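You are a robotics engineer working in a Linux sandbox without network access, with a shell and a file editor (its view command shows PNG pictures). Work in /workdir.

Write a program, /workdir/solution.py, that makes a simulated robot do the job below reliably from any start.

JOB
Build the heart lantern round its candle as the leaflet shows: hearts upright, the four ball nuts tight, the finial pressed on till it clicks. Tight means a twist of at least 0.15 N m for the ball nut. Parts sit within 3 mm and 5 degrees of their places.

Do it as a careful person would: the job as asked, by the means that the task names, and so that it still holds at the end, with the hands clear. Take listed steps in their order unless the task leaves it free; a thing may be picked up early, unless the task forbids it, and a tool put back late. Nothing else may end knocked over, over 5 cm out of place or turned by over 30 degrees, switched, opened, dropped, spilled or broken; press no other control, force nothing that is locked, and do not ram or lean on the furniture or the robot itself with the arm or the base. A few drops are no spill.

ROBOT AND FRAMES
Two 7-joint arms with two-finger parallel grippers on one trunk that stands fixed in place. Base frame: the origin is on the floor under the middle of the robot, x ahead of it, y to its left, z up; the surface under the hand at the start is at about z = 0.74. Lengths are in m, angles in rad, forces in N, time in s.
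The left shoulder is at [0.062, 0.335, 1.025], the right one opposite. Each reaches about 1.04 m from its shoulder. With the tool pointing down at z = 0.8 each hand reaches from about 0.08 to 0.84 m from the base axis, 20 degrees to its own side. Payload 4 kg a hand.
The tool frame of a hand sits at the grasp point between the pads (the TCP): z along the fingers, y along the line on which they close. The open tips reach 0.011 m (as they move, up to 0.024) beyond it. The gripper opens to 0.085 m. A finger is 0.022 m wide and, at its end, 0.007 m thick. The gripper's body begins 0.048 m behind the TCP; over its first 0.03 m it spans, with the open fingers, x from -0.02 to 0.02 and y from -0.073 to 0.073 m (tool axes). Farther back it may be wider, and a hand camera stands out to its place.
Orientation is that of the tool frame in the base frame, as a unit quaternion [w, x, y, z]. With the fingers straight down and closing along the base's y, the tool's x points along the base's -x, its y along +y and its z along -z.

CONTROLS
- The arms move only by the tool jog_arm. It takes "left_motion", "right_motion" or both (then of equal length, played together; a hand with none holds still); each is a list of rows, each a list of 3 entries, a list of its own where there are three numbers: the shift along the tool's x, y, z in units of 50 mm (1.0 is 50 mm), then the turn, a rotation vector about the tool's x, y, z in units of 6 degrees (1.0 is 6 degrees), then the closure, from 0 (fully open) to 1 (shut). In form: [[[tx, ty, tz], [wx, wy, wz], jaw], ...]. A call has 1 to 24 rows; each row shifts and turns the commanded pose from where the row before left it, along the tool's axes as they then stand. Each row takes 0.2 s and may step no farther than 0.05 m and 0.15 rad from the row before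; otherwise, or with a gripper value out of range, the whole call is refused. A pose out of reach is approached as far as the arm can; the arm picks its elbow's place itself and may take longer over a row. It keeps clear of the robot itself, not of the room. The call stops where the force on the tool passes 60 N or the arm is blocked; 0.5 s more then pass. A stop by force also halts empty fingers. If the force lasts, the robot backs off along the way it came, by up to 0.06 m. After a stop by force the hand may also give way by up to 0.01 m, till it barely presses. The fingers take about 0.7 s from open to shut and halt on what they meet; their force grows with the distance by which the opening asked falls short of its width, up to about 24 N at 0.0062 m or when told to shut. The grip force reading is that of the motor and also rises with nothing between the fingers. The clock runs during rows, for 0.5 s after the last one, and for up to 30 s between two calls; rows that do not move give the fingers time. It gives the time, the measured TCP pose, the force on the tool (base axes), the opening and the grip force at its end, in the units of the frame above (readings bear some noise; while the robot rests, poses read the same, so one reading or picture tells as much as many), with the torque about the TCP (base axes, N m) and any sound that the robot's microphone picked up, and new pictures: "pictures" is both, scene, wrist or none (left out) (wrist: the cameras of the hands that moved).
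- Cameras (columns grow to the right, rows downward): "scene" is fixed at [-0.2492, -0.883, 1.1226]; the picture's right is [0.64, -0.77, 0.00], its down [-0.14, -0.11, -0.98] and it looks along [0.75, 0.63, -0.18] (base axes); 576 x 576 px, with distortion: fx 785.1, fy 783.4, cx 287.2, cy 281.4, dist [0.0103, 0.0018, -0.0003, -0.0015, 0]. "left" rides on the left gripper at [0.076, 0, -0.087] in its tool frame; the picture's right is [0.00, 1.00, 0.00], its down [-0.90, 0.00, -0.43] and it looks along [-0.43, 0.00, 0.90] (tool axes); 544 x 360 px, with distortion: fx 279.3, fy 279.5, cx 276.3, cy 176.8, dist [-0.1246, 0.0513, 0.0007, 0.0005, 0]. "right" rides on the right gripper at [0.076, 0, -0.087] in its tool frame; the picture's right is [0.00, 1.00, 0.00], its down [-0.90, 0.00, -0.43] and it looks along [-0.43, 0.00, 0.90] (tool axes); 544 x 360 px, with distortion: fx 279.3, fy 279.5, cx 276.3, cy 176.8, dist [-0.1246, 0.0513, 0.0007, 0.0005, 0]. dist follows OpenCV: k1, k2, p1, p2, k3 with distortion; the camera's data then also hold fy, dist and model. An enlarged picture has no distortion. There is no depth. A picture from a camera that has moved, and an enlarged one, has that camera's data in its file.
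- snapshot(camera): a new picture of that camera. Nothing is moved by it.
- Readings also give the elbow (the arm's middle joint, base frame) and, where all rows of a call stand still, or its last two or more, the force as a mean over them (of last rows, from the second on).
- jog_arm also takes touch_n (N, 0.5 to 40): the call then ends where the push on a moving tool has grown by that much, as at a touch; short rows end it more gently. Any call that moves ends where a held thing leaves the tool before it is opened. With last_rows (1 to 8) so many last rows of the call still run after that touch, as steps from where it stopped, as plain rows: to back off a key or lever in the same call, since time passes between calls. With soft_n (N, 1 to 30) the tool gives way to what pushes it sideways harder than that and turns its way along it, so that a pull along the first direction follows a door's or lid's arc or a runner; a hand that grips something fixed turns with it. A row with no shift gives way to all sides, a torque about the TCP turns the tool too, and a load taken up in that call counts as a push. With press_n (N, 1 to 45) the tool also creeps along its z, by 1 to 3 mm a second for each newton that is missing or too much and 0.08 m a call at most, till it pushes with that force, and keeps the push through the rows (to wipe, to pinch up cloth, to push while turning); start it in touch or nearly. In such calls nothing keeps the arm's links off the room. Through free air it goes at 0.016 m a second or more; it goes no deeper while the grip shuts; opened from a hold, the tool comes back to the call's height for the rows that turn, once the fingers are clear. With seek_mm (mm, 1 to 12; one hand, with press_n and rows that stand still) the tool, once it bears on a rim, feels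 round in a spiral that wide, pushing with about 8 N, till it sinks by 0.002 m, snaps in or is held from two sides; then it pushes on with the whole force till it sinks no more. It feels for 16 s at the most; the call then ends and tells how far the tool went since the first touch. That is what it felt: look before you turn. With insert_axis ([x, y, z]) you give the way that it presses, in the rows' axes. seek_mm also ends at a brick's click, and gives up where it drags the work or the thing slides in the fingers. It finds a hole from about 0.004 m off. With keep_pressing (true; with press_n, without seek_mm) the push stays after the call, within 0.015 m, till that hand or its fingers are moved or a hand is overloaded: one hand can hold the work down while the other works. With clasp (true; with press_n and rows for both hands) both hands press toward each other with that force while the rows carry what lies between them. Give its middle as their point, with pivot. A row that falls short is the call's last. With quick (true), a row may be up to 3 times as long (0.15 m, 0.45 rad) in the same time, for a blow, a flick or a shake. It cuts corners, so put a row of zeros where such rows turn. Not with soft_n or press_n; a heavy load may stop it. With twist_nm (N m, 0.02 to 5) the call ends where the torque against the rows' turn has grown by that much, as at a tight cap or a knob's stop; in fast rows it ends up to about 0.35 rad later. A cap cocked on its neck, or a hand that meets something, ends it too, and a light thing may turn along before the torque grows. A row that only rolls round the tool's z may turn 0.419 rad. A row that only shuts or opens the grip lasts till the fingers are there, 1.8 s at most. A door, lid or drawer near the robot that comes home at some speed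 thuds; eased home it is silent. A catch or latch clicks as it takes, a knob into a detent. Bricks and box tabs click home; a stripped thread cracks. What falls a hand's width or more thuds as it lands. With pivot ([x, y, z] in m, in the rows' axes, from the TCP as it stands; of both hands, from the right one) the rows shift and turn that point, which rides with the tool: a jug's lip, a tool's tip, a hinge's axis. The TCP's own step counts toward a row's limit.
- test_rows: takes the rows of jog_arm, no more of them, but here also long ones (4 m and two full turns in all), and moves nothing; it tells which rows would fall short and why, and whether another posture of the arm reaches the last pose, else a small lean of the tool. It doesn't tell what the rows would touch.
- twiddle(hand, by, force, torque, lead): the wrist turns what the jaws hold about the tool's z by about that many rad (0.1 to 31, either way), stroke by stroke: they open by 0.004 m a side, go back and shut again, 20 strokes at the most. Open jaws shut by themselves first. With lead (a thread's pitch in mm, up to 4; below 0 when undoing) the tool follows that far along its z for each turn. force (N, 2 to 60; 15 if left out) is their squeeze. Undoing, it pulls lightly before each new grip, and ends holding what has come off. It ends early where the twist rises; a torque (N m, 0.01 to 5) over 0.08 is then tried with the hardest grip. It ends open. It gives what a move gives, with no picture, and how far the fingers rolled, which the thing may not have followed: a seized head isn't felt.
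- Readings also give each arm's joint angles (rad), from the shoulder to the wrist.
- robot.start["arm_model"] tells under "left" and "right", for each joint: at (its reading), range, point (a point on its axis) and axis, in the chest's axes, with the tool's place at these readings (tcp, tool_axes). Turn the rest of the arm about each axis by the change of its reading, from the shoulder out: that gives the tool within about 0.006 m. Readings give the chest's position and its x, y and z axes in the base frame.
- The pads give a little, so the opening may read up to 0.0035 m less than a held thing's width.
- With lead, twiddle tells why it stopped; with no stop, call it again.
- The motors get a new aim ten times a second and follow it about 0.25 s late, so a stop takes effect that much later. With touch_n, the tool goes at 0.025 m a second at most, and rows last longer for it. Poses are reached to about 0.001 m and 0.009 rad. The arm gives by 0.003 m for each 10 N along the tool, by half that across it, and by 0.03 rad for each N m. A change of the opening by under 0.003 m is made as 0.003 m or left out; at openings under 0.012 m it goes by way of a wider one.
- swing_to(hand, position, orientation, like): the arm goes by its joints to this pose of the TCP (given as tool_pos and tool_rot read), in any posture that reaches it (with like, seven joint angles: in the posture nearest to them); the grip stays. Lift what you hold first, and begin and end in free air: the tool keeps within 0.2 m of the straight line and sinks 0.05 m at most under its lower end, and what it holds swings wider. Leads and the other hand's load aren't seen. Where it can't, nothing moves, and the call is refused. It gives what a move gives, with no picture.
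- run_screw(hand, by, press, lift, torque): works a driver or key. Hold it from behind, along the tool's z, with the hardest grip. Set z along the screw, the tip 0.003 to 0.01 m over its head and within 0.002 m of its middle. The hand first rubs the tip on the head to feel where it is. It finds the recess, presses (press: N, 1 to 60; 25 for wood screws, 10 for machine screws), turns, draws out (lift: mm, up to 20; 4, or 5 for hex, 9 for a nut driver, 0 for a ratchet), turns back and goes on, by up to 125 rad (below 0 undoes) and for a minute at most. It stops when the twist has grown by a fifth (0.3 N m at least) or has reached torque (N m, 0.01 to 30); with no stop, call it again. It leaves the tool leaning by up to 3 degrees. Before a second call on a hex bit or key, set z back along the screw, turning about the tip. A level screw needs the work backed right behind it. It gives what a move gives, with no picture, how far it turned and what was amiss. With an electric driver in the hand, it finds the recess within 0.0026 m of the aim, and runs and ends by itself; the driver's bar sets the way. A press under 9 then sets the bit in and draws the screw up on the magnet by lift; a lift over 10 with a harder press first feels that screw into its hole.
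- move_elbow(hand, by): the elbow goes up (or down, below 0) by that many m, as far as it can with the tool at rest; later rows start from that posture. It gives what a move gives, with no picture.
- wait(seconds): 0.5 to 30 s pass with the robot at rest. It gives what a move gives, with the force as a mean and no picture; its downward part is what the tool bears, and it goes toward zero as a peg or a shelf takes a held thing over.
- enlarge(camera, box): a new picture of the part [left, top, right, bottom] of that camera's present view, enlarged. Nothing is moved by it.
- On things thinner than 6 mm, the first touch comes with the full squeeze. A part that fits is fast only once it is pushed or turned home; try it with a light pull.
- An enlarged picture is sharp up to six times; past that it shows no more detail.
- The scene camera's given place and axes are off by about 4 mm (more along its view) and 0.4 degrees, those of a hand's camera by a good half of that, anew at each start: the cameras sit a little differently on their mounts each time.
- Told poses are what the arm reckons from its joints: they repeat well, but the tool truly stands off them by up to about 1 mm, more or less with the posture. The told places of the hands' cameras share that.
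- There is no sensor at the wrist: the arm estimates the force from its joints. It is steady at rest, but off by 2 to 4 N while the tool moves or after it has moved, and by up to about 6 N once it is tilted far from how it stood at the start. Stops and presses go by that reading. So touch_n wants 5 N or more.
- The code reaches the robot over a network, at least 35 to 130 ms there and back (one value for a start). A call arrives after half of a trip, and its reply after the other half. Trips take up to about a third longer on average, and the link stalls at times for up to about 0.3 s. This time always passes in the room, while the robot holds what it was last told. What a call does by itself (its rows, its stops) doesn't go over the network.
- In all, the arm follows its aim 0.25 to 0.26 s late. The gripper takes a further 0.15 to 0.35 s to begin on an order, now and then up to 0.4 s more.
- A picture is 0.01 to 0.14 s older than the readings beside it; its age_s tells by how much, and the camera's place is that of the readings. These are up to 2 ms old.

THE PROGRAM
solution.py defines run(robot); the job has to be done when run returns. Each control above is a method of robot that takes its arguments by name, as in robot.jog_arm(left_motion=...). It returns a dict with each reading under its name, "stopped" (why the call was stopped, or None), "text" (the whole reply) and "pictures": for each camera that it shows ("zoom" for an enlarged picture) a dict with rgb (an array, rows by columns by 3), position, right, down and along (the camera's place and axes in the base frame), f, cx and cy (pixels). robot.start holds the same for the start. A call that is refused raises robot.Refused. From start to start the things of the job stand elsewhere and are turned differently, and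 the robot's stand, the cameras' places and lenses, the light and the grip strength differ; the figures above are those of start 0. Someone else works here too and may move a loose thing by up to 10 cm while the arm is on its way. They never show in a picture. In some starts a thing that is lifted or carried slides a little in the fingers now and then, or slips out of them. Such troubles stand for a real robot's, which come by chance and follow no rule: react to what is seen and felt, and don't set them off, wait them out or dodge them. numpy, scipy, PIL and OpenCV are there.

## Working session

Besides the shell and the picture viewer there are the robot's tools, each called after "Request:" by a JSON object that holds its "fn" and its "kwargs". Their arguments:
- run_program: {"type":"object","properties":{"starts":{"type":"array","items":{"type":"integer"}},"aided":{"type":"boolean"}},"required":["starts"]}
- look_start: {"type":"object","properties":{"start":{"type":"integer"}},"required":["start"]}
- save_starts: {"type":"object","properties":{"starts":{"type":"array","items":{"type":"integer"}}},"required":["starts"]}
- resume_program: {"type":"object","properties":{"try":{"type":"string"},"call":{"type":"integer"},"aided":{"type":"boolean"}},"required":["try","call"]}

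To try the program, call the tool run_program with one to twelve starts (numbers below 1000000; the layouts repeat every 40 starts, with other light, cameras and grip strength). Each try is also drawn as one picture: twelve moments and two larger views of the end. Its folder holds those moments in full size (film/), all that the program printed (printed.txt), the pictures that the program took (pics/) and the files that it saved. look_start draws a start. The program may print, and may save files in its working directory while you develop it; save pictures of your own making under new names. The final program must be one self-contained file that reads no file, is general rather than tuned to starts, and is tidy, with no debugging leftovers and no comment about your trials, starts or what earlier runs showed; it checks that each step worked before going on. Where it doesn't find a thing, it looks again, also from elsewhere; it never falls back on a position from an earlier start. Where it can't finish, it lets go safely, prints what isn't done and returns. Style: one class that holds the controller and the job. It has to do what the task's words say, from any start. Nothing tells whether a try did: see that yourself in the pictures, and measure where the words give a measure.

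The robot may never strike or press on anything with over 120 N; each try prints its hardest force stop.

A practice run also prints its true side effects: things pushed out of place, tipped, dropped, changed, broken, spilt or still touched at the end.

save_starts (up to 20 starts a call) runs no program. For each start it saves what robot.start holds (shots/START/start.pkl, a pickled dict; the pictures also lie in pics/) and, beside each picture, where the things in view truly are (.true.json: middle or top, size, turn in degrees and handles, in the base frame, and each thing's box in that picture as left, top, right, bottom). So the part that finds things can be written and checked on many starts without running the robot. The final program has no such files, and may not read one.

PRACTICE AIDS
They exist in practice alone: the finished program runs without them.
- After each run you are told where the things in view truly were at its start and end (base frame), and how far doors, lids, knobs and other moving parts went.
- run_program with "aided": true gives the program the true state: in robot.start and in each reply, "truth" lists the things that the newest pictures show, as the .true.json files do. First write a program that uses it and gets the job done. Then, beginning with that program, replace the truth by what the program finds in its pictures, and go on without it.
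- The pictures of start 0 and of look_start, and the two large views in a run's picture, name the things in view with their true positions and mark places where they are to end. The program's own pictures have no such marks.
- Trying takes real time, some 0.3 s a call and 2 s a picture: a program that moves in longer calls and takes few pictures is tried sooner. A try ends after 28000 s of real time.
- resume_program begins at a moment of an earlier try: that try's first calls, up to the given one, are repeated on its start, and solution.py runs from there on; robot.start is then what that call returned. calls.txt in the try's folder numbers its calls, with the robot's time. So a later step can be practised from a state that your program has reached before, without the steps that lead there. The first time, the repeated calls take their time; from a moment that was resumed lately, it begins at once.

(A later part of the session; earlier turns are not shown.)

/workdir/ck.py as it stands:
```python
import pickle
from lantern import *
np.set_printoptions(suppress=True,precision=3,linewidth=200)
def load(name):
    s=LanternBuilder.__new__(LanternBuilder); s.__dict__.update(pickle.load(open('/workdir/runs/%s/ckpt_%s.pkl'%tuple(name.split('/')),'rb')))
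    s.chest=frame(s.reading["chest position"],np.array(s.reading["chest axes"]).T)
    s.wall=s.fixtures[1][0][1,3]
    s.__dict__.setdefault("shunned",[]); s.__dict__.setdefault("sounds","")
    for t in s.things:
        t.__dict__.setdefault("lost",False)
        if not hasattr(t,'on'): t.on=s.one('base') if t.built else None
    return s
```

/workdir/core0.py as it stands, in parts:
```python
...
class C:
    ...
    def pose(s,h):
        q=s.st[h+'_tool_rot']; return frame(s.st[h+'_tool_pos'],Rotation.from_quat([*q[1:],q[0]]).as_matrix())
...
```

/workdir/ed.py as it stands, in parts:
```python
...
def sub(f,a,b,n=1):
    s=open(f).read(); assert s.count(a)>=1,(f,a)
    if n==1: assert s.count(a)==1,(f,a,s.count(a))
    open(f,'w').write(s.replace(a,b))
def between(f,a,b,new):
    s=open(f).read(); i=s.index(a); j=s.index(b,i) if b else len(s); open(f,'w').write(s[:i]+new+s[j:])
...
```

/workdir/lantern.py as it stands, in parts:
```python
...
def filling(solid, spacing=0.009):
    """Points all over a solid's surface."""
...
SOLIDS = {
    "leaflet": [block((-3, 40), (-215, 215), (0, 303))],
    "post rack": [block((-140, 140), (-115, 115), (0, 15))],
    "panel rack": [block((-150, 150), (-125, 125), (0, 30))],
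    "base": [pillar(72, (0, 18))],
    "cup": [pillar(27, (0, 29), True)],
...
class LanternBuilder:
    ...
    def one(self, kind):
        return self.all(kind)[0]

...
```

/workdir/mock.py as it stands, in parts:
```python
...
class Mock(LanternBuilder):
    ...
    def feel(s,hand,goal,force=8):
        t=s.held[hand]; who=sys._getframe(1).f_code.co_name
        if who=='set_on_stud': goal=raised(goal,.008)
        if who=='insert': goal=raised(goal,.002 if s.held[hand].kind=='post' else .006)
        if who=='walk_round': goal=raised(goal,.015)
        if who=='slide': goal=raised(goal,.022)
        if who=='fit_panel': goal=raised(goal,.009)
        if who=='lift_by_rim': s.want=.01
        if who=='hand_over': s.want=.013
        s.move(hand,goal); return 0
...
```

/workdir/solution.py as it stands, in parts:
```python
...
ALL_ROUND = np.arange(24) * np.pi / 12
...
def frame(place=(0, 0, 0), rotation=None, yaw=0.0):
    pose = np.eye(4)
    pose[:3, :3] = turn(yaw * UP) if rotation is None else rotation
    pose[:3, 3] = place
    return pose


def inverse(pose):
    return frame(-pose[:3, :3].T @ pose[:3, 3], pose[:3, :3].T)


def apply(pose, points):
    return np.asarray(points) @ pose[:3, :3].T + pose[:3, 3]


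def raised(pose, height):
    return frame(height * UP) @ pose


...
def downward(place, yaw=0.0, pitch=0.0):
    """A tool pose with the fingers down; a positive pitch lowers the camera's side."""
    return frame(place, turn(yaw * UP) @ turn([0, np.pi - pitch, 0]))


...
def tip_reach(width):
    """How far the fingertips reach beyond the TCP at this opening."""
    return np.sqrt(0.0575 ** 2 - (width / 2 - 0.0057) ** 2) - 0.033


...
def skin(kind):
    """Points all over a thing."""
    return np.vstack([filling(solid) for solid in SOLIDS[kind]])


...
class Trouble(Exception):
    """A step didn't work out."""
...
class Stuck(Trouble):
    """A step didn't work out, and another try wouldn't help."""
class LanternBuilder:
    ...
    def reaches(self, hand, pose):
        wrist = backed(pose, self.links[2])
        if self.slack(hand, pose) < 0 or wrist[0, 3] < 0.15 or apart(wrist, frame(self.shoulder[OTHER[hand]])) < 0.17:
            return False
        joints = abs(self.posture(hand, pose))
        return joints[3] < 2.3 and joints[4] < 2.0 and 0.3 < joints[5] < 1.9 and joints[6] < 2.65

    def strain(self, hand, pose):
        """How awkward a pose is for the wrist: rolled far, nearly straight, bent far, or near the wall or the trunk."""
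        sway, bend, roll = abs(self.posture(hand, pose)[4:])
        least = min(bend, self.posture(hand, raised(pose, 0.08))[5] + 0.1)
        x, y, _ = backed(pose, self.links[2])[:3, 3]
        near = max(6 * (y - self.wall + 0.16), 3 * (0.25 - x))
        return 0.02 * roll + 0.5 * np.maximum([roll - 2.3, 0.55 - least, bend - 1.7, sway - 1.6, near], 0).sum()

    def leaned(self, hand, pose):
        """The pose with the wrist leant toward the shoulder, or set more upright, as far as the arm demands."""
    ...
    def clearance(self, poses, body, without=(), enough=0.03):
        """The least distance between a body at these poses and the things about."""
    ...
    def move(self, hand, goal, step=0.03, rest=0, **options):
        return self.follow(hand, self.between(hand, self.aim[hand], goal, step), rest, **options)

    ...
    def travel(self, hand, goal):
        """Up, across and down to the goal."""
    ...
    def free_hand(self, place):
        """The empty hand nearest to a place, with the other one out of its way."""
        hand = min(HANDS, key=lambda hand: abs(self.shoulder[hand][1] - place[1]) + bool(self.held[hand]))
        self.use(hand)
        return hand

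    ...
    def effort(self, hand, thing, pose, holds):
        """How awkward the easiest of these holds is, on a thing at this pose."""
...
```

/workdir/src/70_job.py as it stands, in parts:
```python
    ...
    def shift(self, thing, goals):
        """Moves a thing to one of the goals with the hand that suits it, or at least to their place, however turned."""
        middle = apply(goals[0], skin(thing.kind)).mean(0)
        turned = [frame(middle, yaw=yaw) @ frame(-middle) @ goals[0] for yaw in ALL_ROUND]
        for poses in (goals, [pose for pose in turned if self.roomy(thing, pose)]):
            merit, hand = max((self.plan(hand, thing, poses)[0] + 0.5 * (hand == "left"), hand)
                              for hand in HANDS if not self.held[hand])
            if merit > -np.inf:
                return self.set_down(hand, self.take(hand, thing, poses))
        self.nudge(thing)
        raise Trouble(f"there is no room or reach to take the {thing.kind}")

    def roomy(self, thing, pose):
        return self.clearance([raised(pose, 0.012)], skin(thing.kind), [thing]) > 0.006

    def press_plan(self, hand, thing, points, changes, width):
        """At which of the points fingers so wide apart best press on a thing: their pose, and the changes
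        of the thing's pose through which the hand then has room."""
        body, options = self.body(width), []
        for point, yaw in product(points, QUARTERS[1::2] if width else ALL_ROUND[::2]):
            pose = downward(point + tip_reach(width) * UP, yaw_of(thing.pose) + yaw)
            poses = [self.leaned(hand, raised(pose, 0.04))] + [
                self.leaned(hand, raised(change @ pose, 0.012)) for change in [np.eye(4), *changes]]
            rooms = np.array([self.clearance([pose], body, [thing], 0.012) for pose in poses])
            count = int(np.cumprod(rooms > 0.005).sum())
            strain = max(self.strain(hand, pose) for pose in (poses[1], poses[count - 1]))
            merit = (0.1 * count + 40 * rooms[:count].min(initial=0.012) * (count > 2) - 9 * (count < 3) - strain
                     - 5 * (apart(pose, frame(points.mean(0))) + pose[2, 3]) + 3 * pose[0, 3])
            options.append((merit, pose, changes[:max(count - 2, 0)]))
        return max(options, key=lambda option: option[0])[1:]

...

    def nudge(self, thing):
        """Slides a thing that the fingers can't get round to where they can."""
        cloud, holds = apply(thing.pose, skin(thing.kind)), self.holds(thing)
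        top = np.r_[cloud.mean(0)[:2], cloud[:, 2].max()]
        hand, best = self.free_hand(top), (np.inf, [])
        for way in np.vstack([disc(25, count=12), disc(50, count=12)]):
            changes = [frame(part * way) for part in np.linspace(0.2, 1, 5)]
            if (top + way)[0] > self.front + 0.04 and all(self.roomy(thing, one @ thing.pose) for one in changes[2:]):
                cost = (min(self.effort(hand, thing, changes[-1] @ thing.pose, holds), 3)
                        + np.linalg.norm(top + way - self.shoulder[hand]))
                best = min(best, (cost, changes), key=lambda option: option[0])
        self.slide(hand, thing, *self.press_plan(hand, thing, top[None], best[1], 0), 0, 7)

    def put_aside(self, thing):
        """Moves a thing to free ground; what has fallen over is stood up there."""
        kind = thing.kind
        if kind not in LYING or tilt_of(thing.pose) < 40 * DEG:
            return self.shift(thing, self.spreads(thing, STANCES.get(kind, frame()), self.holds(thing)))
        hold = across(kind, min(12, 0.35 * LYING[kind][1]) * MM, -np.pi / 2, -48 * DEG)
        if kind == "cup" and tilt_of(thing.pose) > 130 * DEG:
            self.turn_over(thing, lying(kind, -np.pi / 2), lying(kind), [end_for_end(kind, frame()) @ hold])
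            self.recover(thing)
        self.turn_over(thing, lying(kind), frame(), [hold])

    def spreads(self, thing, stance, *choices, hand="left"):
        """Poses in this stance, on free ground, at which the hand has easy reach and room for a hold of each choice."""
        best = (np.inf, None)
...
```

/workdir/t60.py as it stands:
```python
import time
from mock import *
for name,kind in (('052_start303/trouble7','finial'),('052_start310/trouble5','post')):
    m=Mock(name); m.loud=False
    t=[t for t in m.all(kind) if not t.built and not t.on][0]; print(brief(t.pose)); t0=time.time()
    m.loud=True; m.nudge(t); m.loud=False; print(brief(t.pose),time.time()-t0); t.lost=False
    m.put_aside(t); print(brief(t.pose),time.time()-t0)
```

Request:
{"fn": "run_program", "kwargs": {"starts": [2,7,28,29]}}

```text
start 2: the program ran to its end; ended at 631 s after 338 calls; force stops 0; side effects: none; picture: runs/053_start2/film.png
truly, at the start (base frame, m): lantern base middle [0.515, -0.033, 0.749], turned -3.0 degrees; corner post middle [0.658, 0.382, 0.821], turned -91.0 degrees; red heart panel middle [0.657, -0.237, 0.807], turned -77.0 degrees; corner post middle [0.658, 0.324, 0.821], turned -91.0 degrees; pink heart panel middle [0.685, -0.362, 0.807], turned -77.0 degrees; corner post middle [0.657, 0.266, 0.821], turned -91.0 degrees; red heart panel middle [0.631, -0.374, 0.807], turned -77.0 degrees; corner post middle [0.656, 0.208, 0.821], turned -91.0 degrees; pink heart panel middle [0.604, -0.249, 0.807], turned -77.0 degrees; gold candle cup middle [0.562, 0.296, 0.769], turned -91.0 degrees; battery pillar candle middle [0.547, 0.091, 0.784], turned 142.0 degrees; lantern roof middle [0.489, -0.34, 0.787], turned -77.0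 degrees; ball nut middle [0.613, 0.473, 0.751], turned -176.0 degrees; ball nut middle [0.696, 0.078, 0.751], turned -69.0 degrees; ball nut middle [0.554, 0.373, 0.766], turned -88.0 degrees; ball nut middle [0.365, 0.171, 0.751], turned 138.0 degrees
truly, at the end (base frame, m): lantern base middle [0.49, -0.011, 0.749], turned 0.0 degrees; corner post middle [0.436, 0.044, 0.824], turned 90.0 degrees; red heart panel middle [0.657, -0.237, 0.807], turned -77.0 degrees; corner post middle [0.545, 0.044, 0.824], turned 0.0 degrees; pink heart panel middle [0.685, -0.362, 0.807], turned -77.0 degrees; corner post middle [0.546, -0.066, 0.824], turned -90.0 degrees; red heart panel middle [0.631, -0.374, 0.807], turned -77.0 degrees; corner post middle [0.435, -0.066, 0.824], turned -180.0 degrees; pink heart panel middle [0.604, -0.249, 0.807], turned -77.0 degrees; gold candle cup middle [0.491, -0.011, 0.759], turned -90.0 degrees; battery pillar candle middle [0.491, -0.012, 0.793], turned 141.0 degrees; lantern roof middle [0.489, -0.34, 0.787], turned -77.0 degrees; ball nut middle [0.59, 0.473, 0.751], turned -32.0 degrees; ball nut middle [0.696, 0.078, 0.751], turned -69.0 degrees; ball nut middle [0.554, 0.374, 0.766], turned -88.0 degrees; ball nut middle [0.365, 0.171, 0.751], turned 138.0 degrees
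.7
NUDGE finial (704.0,49.0,747.0) y180.0 t87.7 want (654.0,49.0,747.0) y180.0 t87.7 got (703.4,48.9,747.0) y177.3 t87.7
None
  #105 t186 l  (613.2,477.3,948.2) y30.0 t0.3 F [-0.5, 0.0, -0.8] Mz -0.02 w0.0 q0.0,-0.3    
  #106 t188 l  (613.6,476.4,822.5) y30.0 t0.2 F [-1.3, -0.1, 0.7] Mz 0.07 w0.0 q0.0,-0.2    
  #107 t191 l  (614.1,476.6,784.2) y30.0 t0.2 F [-0.2, -1.2, 1.8] Mz 0.04 w0.0 q0.0,-0.2  {'touch_n': 6} STOP 11: touch 
  #108 t192 l  (614.1,476.8,784.2) y30.1 t0.3 F [-0.2, -1.6, 7.4] Mz 0.03 w0.0 q0.0,-0.2  {'press_n': 7}  
  #109 t194 l  (563.2,476.1,780.1) y30.0 t0.3 F [1.8, 0.2, 1.5] Mz -0.08 w0.0 q0.0,-0.2  {'press_n': 7}  
  #110 t196 l  (563.3,476.6,820.4) y30.0 t0.2 F [0.4, -1.6, 0.3] Mz 0.08 w0.0 q0.0,-0.2    
  RECOVERED nut #110-128 (564.0,477.0,749.0) y0.0 t0.0 -> (592.0,474.8,749.0) y0.0 t0.0
NUDGE nut (614.0,477.0,749.0) y0.0 t0.0 want (564.0,477.0,749.0) y0.0 t0.0 got (592.0,474.8,749.0) y0.0 t0.0
None
  RECOVERED post #192-211 (509.0,203.8,830.9) y180.0 t20.0 -> (510.6,137.9,762.7) y-0.2 t87.9
None
  #212 t375 l  (511.5,142.2,950.3) y-30.3 t0.3 F [0.1, 0.4, 0.4] Mz 0.0 w0.0 q-0.1,0.1    
  #213 t376 l  (511.0,141.9,838.6) y-30.3 t0.4 F [1.1, -1.0, 1.7] Mz 0.13 w0.0 q-0.1,0.1    
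  #214 t379 l  (510.3,141.6,795.4) y-30.3 t0.4 F [0.5, -0.1, 3.0] Mz 0.01 w0.0 q-0.1,0.1  {'touch_n': 6} STOP 11: touch 
  #215 t380 l  (510.6,141.4,795.3) y-30.3 t0.4 F [-0.6, 0.4, 7.8] Mz 0.01 w0.0 q-0.1,0.1  {'press_n': 7}  
  #216 t383 l  (469.0,165.2,794.3) y-30.3 t0.5 F [1.4, -2.3, 6.4] Mz -0.11 w0.0 q-0.1,0.1  {'press_n': 7}  
  #217 t384 l  (468.0,166.9,830.7) y-30.3 t0.2 F [1.4, -0.3, -0.8] Mz -0.07 w0.0 q-0.1,0.1    
  RECOVERED post #217-236 (467.3,162.9,762.7) y-0.2 t87.9 -> (475.4,158.7,758.8) y-2.1 t80.1
NUDGE post (510.9,214.4,765.5) y-0.2 t87.9 want (467.6,239.4,765.5) y-0.2 t87.9 got (478.8,234.0,771.9) y-2.1 t80.1
None
  #267 t494 l  (535.0,186.3,1082.6) y-60.3 t28.8 F [-0.8, 0.0, 0.8] Mz -0.12 w34.7 q0.6,0.9    {'left hand out of reach, approached as far as the arm can': 'row 7 (row 7: joint 6 at its end (1 is at the shoulder); short by 0.028 m and 0.035 rad)'}
  #268 t496 l  (533.6,185.8,1086.4) y-59.6 t28.2 F [0.6, 1.0, -0.3] Mz 0.14 w34.7 q0.6,0.9    {'left hand out of reach, approached as far as the arm can': 'row 1 (row 1: joint 6 at its end (1 is at the shoulder); short by 0.024 m and 0.07 rad)'}
  RECOVERED post #266-287 (509.0,230.0,831.5) y-150.0 t0.0 -> (509.0,232.1,831.5) y29.6 t0.0
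DONE
== CKPT end call 338 t 630.5 real 1208

start 7: the program ran to its end; ended at 808 s after 482 calls; force stops 0; side effects: lantern nut on the floor; picture: runs/053_start7/film.png
truly, at the start (base frame, m): lantern base middle [0.645, 0.076, 0.749], turned -1.0 degrees; corner post middle [0.726, 0.449, 0.821], turned -89.0 degrees; red heart panel middle [0.738, -0.191, 0.807], turned -91.0 degrees; corner post middle [0.727, 0.391, 0.821], turned -89.0 degrees; pink heart panel middle [0.735, -0.319, 0.807], turned -91.0 degrees; corner post middle [0.728, 0.333, 0.821], turned -89.0 degrees; red heart panel middle [0.68, -0.317, 0.807], turned -91.0 degrees; corner post middle [0.729, 0.275, 0.821], turned -89.0 degrees; pink heart panel middle [0.683, -0.189, 0.807], turned -91.0 degrees; gold candle cup middle [0.633, 0.36, 0.769], turned -89.0 degrees; battery pillar candle middle [0.631, 0.44, 0.799], turned -89.0 degrees; lantern roof middle [0.549, -0.25, 0.787], turned -91.0 degrees; ball nut middle [0.56, 0.509, 0.751], turned -13.0 degrees; ball nut middle [0.494, 0.376, 0.766], turned -33.0 degrees; ball nut middle [0.577, 0.436, 0.766], turned 143.0 degrees; ball nut middle [0.45, 0.305, 0.751], turned 74.0 degrees
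truly, at the end (base frame, m): lantern base middle [0.502, 0.0, 0.749], turned 0.0 degrees; corner post middle [0.447, 0.055, 0.824], turned 90.0 degrees; red heart panel middle [0.738, -0.191, 0.807], turned -91.0 degrees; corner post middle [0.557, 0.055, 0.824], turned 0.0 degrees; pink heart panel middle [0.735, -0.319, 0.807], turned -91.0 degrees; corner post middle [0.557, -0.055, 0.824], turned -91.0 degrees; red heart panel middle [0.68, -0.317, 0.807], turned -91.0 degrees; corner post middle [0.447, -0.055, 0.824], turned 180.0 degrees; pink heart panel middle [0.683, -0.189, 0.807], turned -91.0 degrees; gold candle cup middle [0.503, -0.001, 0.759], turned -179.0 degrees; battery pillar candle middle [0.502, -0.001, 0.793], turned -149.0 degrees; lantern roof middle [0.549, -0.25, 0.787], turned -91.0 degrees; ball nut middle [0.56, 0.509, 0.751], turned -13.0 degrees; ball nut middle [0.34, 0.375, 0.01], turned -155.0 degrees; ball nut middle [0.567, 0.456, 0.766], turned 142.0 degrees; ball nut middle [0.45, 0.305, 0.751], turned 74.0 degrees
88.2,762.0) y-90.6 t87.7
NUDGE finial (549.0,290.0,762.0) y-90.0 t87.7 want (499.0,290.0,762.0) y-90.0 t87.7 got (549.4,288.2,762.0) y-90.6 t87.7
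None
  #102 t171 l  (494.5,376.2,950.3) y0.1 t0.2 F [1.9, 0.6, -1.4] Mz 0.01 w0.0 q0.2,0.2    
  #103 t173 l  (495.2,375.6,839.7) y0.2 t0.3 F [0.3, 0.3, -0.3] Mz 0.12 w0.0 q0.2,0.2    
  #104 t176 l  (495.0,375.8,800.6) y0.2 t0.3 F [1.0, -0.1, 0.5] Mz 0.13 w0.0 q0.1,0.2  {'touch_n': 6} STOP 10: touch 
  #105 t177 l  (496.2,375.8,800.5) y0.1 t0.3 F [-1.7, -0.7, 7.6] Mz 0.09 w0.0 q0.1,0.2  {'press_n': 7}  
  #106 t180 l  (445.9,376.1,783.8) y0.2 t0.3 F [1.5, 0.3, -0.9] Mz 0.1 w0.0 q0.1,0.3  {'press_n': 7}  
  #107 t180 l  (445.2,375.9,824.1) y0.2 t0.2 F [1.1, 0.1, -2.3] Mz -0.05 w0.0 q0.1,0.2    {'heard': 'thud, thud'}
  TROUBLE #207 the nut wasn't found again | <lambda>>go>_recover>recover>hunt
the nut wasn't found again
  RECOVERED post #273-292 (639.0,333.8,830.9) y180.0 t20.0 -> (641.4,270.0,764.6) y-0.0 t89.5
None
  #293 t436 l  (642.0,273.5,950.2) y-0.1 t0.3 F [0.6, 0.5, -0.6] Mz 0.03 w0.0 q0.1,-0.1    
  #294 t438 l  (641.6,274.1,838.4) y0.0 t0.3 F [1.8, 0.0, -0.7] Mz 0.14 w0.0 q0.1,-0.0    
  #295 t441 l  (641.9,274.2,797.5) y0.0 t0.3 F [0.6, 0.3, 0.7] Mz 0.06 w0.0 q0.1,-0.0  {'touch_n': 6} STOP 11: touch 
  #296 t442 l  (642.0,274.2,797.4) y0.0 t0.2 F [-1.4, 0.6, 6.2] Mz 0.05 w0.0 q0.1,-0.0  {'press_n': 7}  
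  #297 t445 l  (620.0,314.4,797.5) y-0.1 t0.4 F [3.5, -2.9, 5.9] Mz 0.05 w0.0 q0.1,0.0  {'press_n': 7}  
  #298 t446 l  (616.6,316.7,830.8) y-0.1 t0.1 F [-0.3, 1.4, -0.7] Mz 0.02 w0.0 q0.1,0.0    
  RECOVERED post #298-317 (616.4,313.3,764.6) y-0.0 t89.5 -> (621.8,308.6,763.8) y2.4 t89.7
NUDGE post (641.5,346.5,765.3) y-0.0 t89.5 want (616.5,389.8,765.3) y-0.0 t89.5 got (618.7,385.1,764.1) y2.4 t89.7
None
  RECOVERED post #346-364 (639.0,360.0,831.5) y-165.0 t0.0 -> (639.6,360.2,831.5) y14.2 t0.0
  fit42 spot #386 (736.4,406.0,743.0) y89.9 t0.0 d [-0. -0.  0.] q0.42
  TROUBLE #386 the post isn't where it was | fit_post>fit_part>take>grasp>spot
  RECOVERED post #387-405 (733.4,401.6,819.5) y91.7 t0.0 -> (714.9,406.9,821.3) y89.9 t0.0
  RECOVERED nut #405-424 (445.4,376.6,764.0) y0.0 t0.0 -> (566.1,455.4,764.0) y0.0 t0.0
  fit49 spot #443 (734.3,463.6,743.0) y89.3 t0.0 d [-0.2  2.   0. ] q0.37
  TROUBLE #443 the post isn't where it was | fit_post>fit_part>take>grasp>spot
  RECOVERED post #444-462 (732.5,459.6,819.5) y90.9 t0.0 -> (714.9,465.0,821.0) y89.6 t0.0
DONE
== CKPT end call 482 t 808.0 real 1542

start 28: the program ran to its end; ended at 919 s after 474 calls; force stops 0; side effects: lantern nut on the floor; picture: runs/053_start28/film.png
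truly, at the start (base frame, m): lantern base middle [0.648, -0.011, 0.749], turned 75.0 degrees; corner post middle [0.713, 0.435, 0.821], turned -85.0 degrees; red heart panel middle [0.713, -0.263, 0.807], turned -88.0 degrees; corner post middle [0.717, 0.377, 0.821], turned -85.0 degrees; pink heart panel middle [0.718, -0.391, 0.807], turned -88.0 degrees; corner post middle [0.722, 0.319, 0.821], turned -85.0 degrees; red heart panel middle [0.663, -0.393, 0.807], turned -88.0 degrees; corner post middle [0.727, 0.261, 0.821], turned -85.0 degrees; pink heart panel middle [0.658, -0.265, 0.807], turned -88.0 degrees; gold candle cup middle [0.625, 0.34, 0.769], turned -85.0 degrees; battery pillar candle middle [0.618, 0.42, 0.799], turned -85.0 degrees; lantern roof middle [0.528, -0.334, 0.787], turned -88.0 degrees; ball nut middle [0.427, 0.396, 0.751], turned 140.0 degrees; ball nut middle [0.563, 0.427, 0.766], turned 24.0 degrees; ball nut middle [0.586, 0.132, 0.751], turned 26.0 degrees; ball nut middle [0.422, 0.047, 0.751], turned -84.0 degrees
truly, at the end (base frame, m): lantern base middle [0.491, -0.001, 0.749], turned 90.0 degrees; corner post middle [0.638, 0.513, 0.757], turned 93.0 degrees; red heart panel middle [0.713, -0.263, 0.807], turned -88.0 degrees; corner post middle [0.738, 0.405, 0.757], turned -177.0 degrees; pink heart panel middle [0.718, -0.391, 0.807], turned -88.0 degrees; corner post middle [0.647, 0.182, 0.818], turned 30.0 degrees; red heart panel middle [0.663, -0.393, 0.807], turned -88.0 degrees; corner post middle [0.708, 0.409, 0.759], turned -52.0 degrees; pink heart panel middle [0.658, -0.265, 0.807], turned -88.0 degrees; gold candle cup middle [0.492, -0.001, 0.759], turned -88.0 degrees; battery pillar candle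 middle [0.493, -0.001, 0.793], turned -146.0 degrees; lantern roof middle [0.528, -0.334, 0.787], turned -88.0 degrees; ball nut middle [0.248, 0.248, 0.01], turned 52.0 degrees; ball nut middle [0.455, 0.426, 0.766], turned 14.0 degrees; ball nut middle [0.463, 0.349, 0.766], turned 38.0 degrees; ball nut middle [0.457, 0.169, 0.751], turned -54.0 degrees
fit25 spot #243 (725.4,260.6,743.0) y96.6 t0.0 d [0. 0. 0.] q0.00
  TROUBLE #243 the post isn't where it was | fit_post>fit_part>take>grasp>spot
  RECOVERED post #244-262 (725.4,260.6,819.5) y94.6 t0.0 -> (587.2,371.1,763.8) y-170.7 t89.8
  fit34 sight #309 (651.0,233.3,801.8) y3.5 t66.7 d [ 6.  -7.9 17. ] q0.41
  fit36 sight #309 (652.8,231.7,803.1) y2.6 t65.4 d [ 7.8 -9.5 18.3] q0.35
  fit37 sight #309 (656.0,91.9,742.2) y-176.3 t72.5 d [ 0.6 -1.2 -5.6] q0.48
  fit38 sight #309 (656.3,92.2,742.5) y-177.0 t73.4 d [ 1.  -0.9 -5.3] q0.49
  fit41 sight #318 (645.6,248.8,757.0) y8.1 t81.3 d [-2.4 -3.7  8. ] q0.44
  fit42 sight #318 (644.3,254.2,735.8) y3.9 t84.1 d [ -3.7   1.7 -13.2] q0.49
  fit43 sight #318 (656.1,102.6,751.3) y-176.0 t83.9 d [-2.6  2.7  2.3] q0.44
  fit44 sight #318 (656.4,102.5,754.7) y-176.0 t82.4 d [-2.3  2.6  5.7] q0.46
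  fit45 sight #318 (651.7,102.8,737.3) y-170.0 t81.7 d [ -6.9   2.9 -11.7] q0.49
  fit46 sight #336 (650.2,238.9,785.8) y4.0 t73.9 d [ 4.2 -1.3  0.9] q0.48
  fit49 sight #336 (655.8,92.1,742.8) y-176.0 t73.4 d [-0.5  0.  -5. ] q0.45
  fit50 sight #336 (656.0,90.7,741.0) y-176.6 t75.1 d [-0.3 -1.4 -6.8] q0.48
  fit51 sight #336 (654.6,90.5,749.8) y-174.6 t81.5 d [-1.8 -1.7  1.9] q0.48
  RECOVERED post #291-336 (615.0,320.0,831.5) y-165.0 t0.0 -> (652.3,166.5,756.8) y3.8 t82.5
  TROUBLE #336 the post fell over again | stretch>attempt>advance>fit_post>fit_part
  #368 t670 l  (580.6,295.3,1111.3) y-60.5 t29.7 F [0.8, -1.5, -1.3] Mz 0.06 w34.9 q0.6,1.1    {'left hand out of reach, approached as far as the arm can': 'row 1 (row 1: joint 6 at its end (1 is at the shoulder); short by 0.006 m and 0.087 rad)'}
  RECOVERED post #366-386 (555.0,340.0,831.5) y-150.0 t0.0 -> (521.6,400.7,765.1) y-141.0 t89.9
  TROUBLE #386 the post fell over again | stretch>attempt>advance>fit_post>fit_part
  RECOVERED post #418-436 (635.0,380.0,831.5) y135.0 t0.0 -> (612.8,250.2,764.0) y13.9 t90.0
  TROUBLE #436 the post fell over again | stretch>attempt>advance>fit_post>fit_part
  fit74 sight #470 (789.7,449.5,753.6) y-51.0 t81.5 d [ 1.4 -0.1  2.8] q0.42
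  fit76 sight #470 (789.2,449.2,742.3) y-50.0 t69.8 d [ 0.9 -0.3 -8.5] q0.36
  RECOVERED post #451-470 (645.0,180.0,816.5) y120.0 t0.0 -> (735.6,404.0,758.0) y128.8 t84.0
  TROUBLE #470 the post fell over again | stretch>attempt>advance>fit_post>fit_part
  TROUBLE #471 there is no room to slide the post | turn_over>stage>shift>nudge>slide
GAVE UP in post 1
== CKPT trouble call 474 t 915.6 real 1817

start 29: the program ran to its end; ended at 606 s after 339 calls; force stops 0; side effects: none; picture: runs/053_start29/film.png
truly, at the start (base frame, m): lantern base middle [0.59, 0.075, 0.749], turned -133.0 degrees; corner post middle [0.617, 0.5, 0.821], turned -77.0 degrees; red heart panel middle [0.665, -0.127, 0.807], turned -81.0 degrees; corner post middle [0.63, 0.444, 0.821], turned -77.0 degrees; pink heart panel middle [0.686, -0.253, 0.807], turned -81.0 degrees; corner post middle [0.644, 0.387, 0.821], turned -77.0 degrees; red heart panel middle [0.632, -0.262, 0.807], turned -81.0 degrees; corner post middle [0.657, 0.331, 0.821], turned -77.0 degrees; pink heart panel middle [0.61, -0.136, 0.807], turned -81.0 degrees; gold candle cup middle [0.545, 0.394, 0.769], turned -77.0 degrees; battery pillar candle middle [0.526, 0.471, 0.799], turned -77.0 degrees; lantern roof middle [0.491, -0.221, 0.787], turned -81.0 degrees; ball nut middle [0.429, 0.572, 0.751], turned 115.0 degrees; ball nut middle [0.456, 0.367, 0.766], turned 24.0 degrees; ball nut middle [0.493, 0.586, 0.751], turned -103.0 degrees; ball nut middle [0.536, 0.209, 0.751], turned 57.0 degrees
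truly, at the end (base frame, m): lantern base middle [0.491, 0.018, 0.749], turned -90.0 degrees; corner post middle [0.436, 0.073, 0.824], turned 90.0 degrees; red heart panel middle [0.665, -0.127, 0.807], turned -81.0 degrees; corner post middle [0.546, 0.073, 0.824], turned 1.0 degrees; pink heart panel middle [0.686, -0.253, 0.807], turned -81.0 degrees; corner post middle [0.546, -0.037, 0.824], turned -91.0 degrees; red heart panel middle [0.632, -0.262, 0.807], turned -81.0 degrees; corner post middle [0.436, -0.037, 0.824], turned 180.0 degrees; pink heart panel middle [0.61, -0.136, 0.807], turned -81.0 degrees; gold candle cup middle [0.492, 0.018, 0.759], turned -76.0 degrees; battery pillar candle middle [0.492, 0.017, 0.793], turned -137.0 degrees; lantern roof middle [0.491, -0.221, 0.787], turned -81.0 degrees; ball nut middle [0.429, 0.572, 0.751], turned 115.0 degrees; ball nut middle [0.456, 0.367, 0.766], turned 24.0 degrees; ball nut middle [0.378, 0.214, 0.751], turned 37.0 degrees; heart finial middle [0.513, 0.31, 0.762], turned -89.0 degrees
t0.2 F [-0.5, -1.1, 1.5] Mz 0.05 w0.0 q0.0,0.0  {'touch_n': 6} STOP 11: touch 
  #95 t165 l  (510.9,310.6,793.0) y-0.2 t0.2 F [-2.1, -0.8, 7.0] Mz 0.06 w0.0 q0.1,0.0  {'press_n': 7}  
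  #96 t167 l  (460.6,310.6,783.7) y-0.2 t0.2 F [-1.1, 1.1, 1.6] Mz 0.04 w0.0 q0.0,0.0  {'press_n': 7}  
  #97 t168 l  (460.8,310.7,823.9) y-0.2 t0.1 F [0.3, -0.3, -0.8] Mz -0.02 w0.0 q0.1,0.0    
  RECOVERED finial #97-116 (447.0,310.0,762.0) y-90.0 t87.7 -> (498.4,310.3,762.0) y-88.7 t87.7
NUDGE finial (497.0,310.0,762.0) y-90.0 t87.7 want (447.0,310.0,762.0) y-90.0 t87.7 got (498.4,310.3,762.0) y-88.7 t87.7
None
  #117 t200 l  (407.0,190.0,950.0) y-15.2 t0.4 F [1.8, 1.3, -0.7] Mz 0.01 w0.0 q-0.2,-0.2    
  #118 t202 l  (406.7,190.4,824.6) y-15.1 t0.4 F [0.4, -0.1, 0.6] Mz -0.02 w0.0 q-0.1,-0.2    
  #119 t205 l  (407.1,190.5,784.8) y-15.1 t0.4 F [-0.1, -0.1, 1.5] Mz 0.12 w0.0 q-0.1,-0.3  {'touch_n': 6} STOP 11: touch 
  #120 t206 l  (407.3,190.6,784.6) y-15.1 t0.4 F [-0.8, 0.5, 5.8] Mz 0.13 w0.0 q-0.1,-0.3  {'press_n': 7}  
  #121 t209 l  (394.8,212.5,786.6) y-15.1 t0.3 F [0.6, -1.4, 4.4] Mz 0.05 w0.0 q-0.1,-0.2  {'press_n': 7}  
  #122 t210 l  (394.3,212.5,824.5) y-15.1 t0.3 F [-0.3, 0.0, -0.1] Mz 0.02 w0.0 q-0.1,-0.2    
  RECOVERED nut #122-140 (394.5,211.7,749.0) y-15.0 t0.0 -> (378.4,214.1,749.0) y0.0 t0.0
NUDGE nut (407.0,190.0,749.0) y-15.0 t0.0 want (394.5,211.7,749.0) y-15.0 t0.0 got (378.4,214.1,749.0) y0.0 t0.0
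None
  RECOVERED post #205-223 (627.0,313.8,830.9) y180.0 t20.0 -> (628.5,227.8,749.3) y-35.7 t89.8
None
  #224 t388 l  (631.0,231.1,950.5) y-5.6 t0.2 F [0.5, 0.4, -0.4] Mz -0.06 w0.0 q0.1,-0.0    
  #225 t390 l  (630.5,231.0,822.4) y-5.5 t0.2 F [0.4, -1.2, 2.3] Mz 0.03 w0.0 q0.1,-0.0    
  #226 t392 l  (631.6,231.1,781.6) y-5.5 t0.1 F [-1.0, -1.0, 4.6] Mz 0.0 w0.0 q0.1,-0.0  {'touch_n': 6} STOP 11: touch 
  #227 t394 l  (631.2,231.2,781.6) y-5.5 t0.1 F [-1.7, -0.8, 7.2] Mz 0.0 w0.0 q0.1,-0.0  {'press_n': 7}  
  #228 t396 l  (588.7,206.2,781.6) y-5.6 t0.3 F [0.6, 2.0, 7.7] Mz 0.03 w0.0 q0.1,-0.1  {'press_n': 7}  
  #229 t397 l  (587.2,206.4,818.2) y-5.5 t0.2 F [0.3, -1.3, -0.4] Mz -0.01 w0.0 q0.1,-0.1    
  RECOVERED post #229-248 (585.2,202.8,749.3) y-35.7 t89.8 -> (586.1,203.0,749.4) y-36.0 t89.9
NUDGE post (673.1,289.9,749.5) y-35.7 t89.8 want (629.8,264.9,749.5) y-35.7 t89.8 got (631.1,264.8,749.5) y-36.0 t89.9
None
  RECOVERED post #262-280 (617.0,340.0,831.5) y-165.0 t0.0 -> (617.3,339.7,831.5) y-75.2 t0.0
DONE
== CKPT end call 339 t 605.7 real 1192
```

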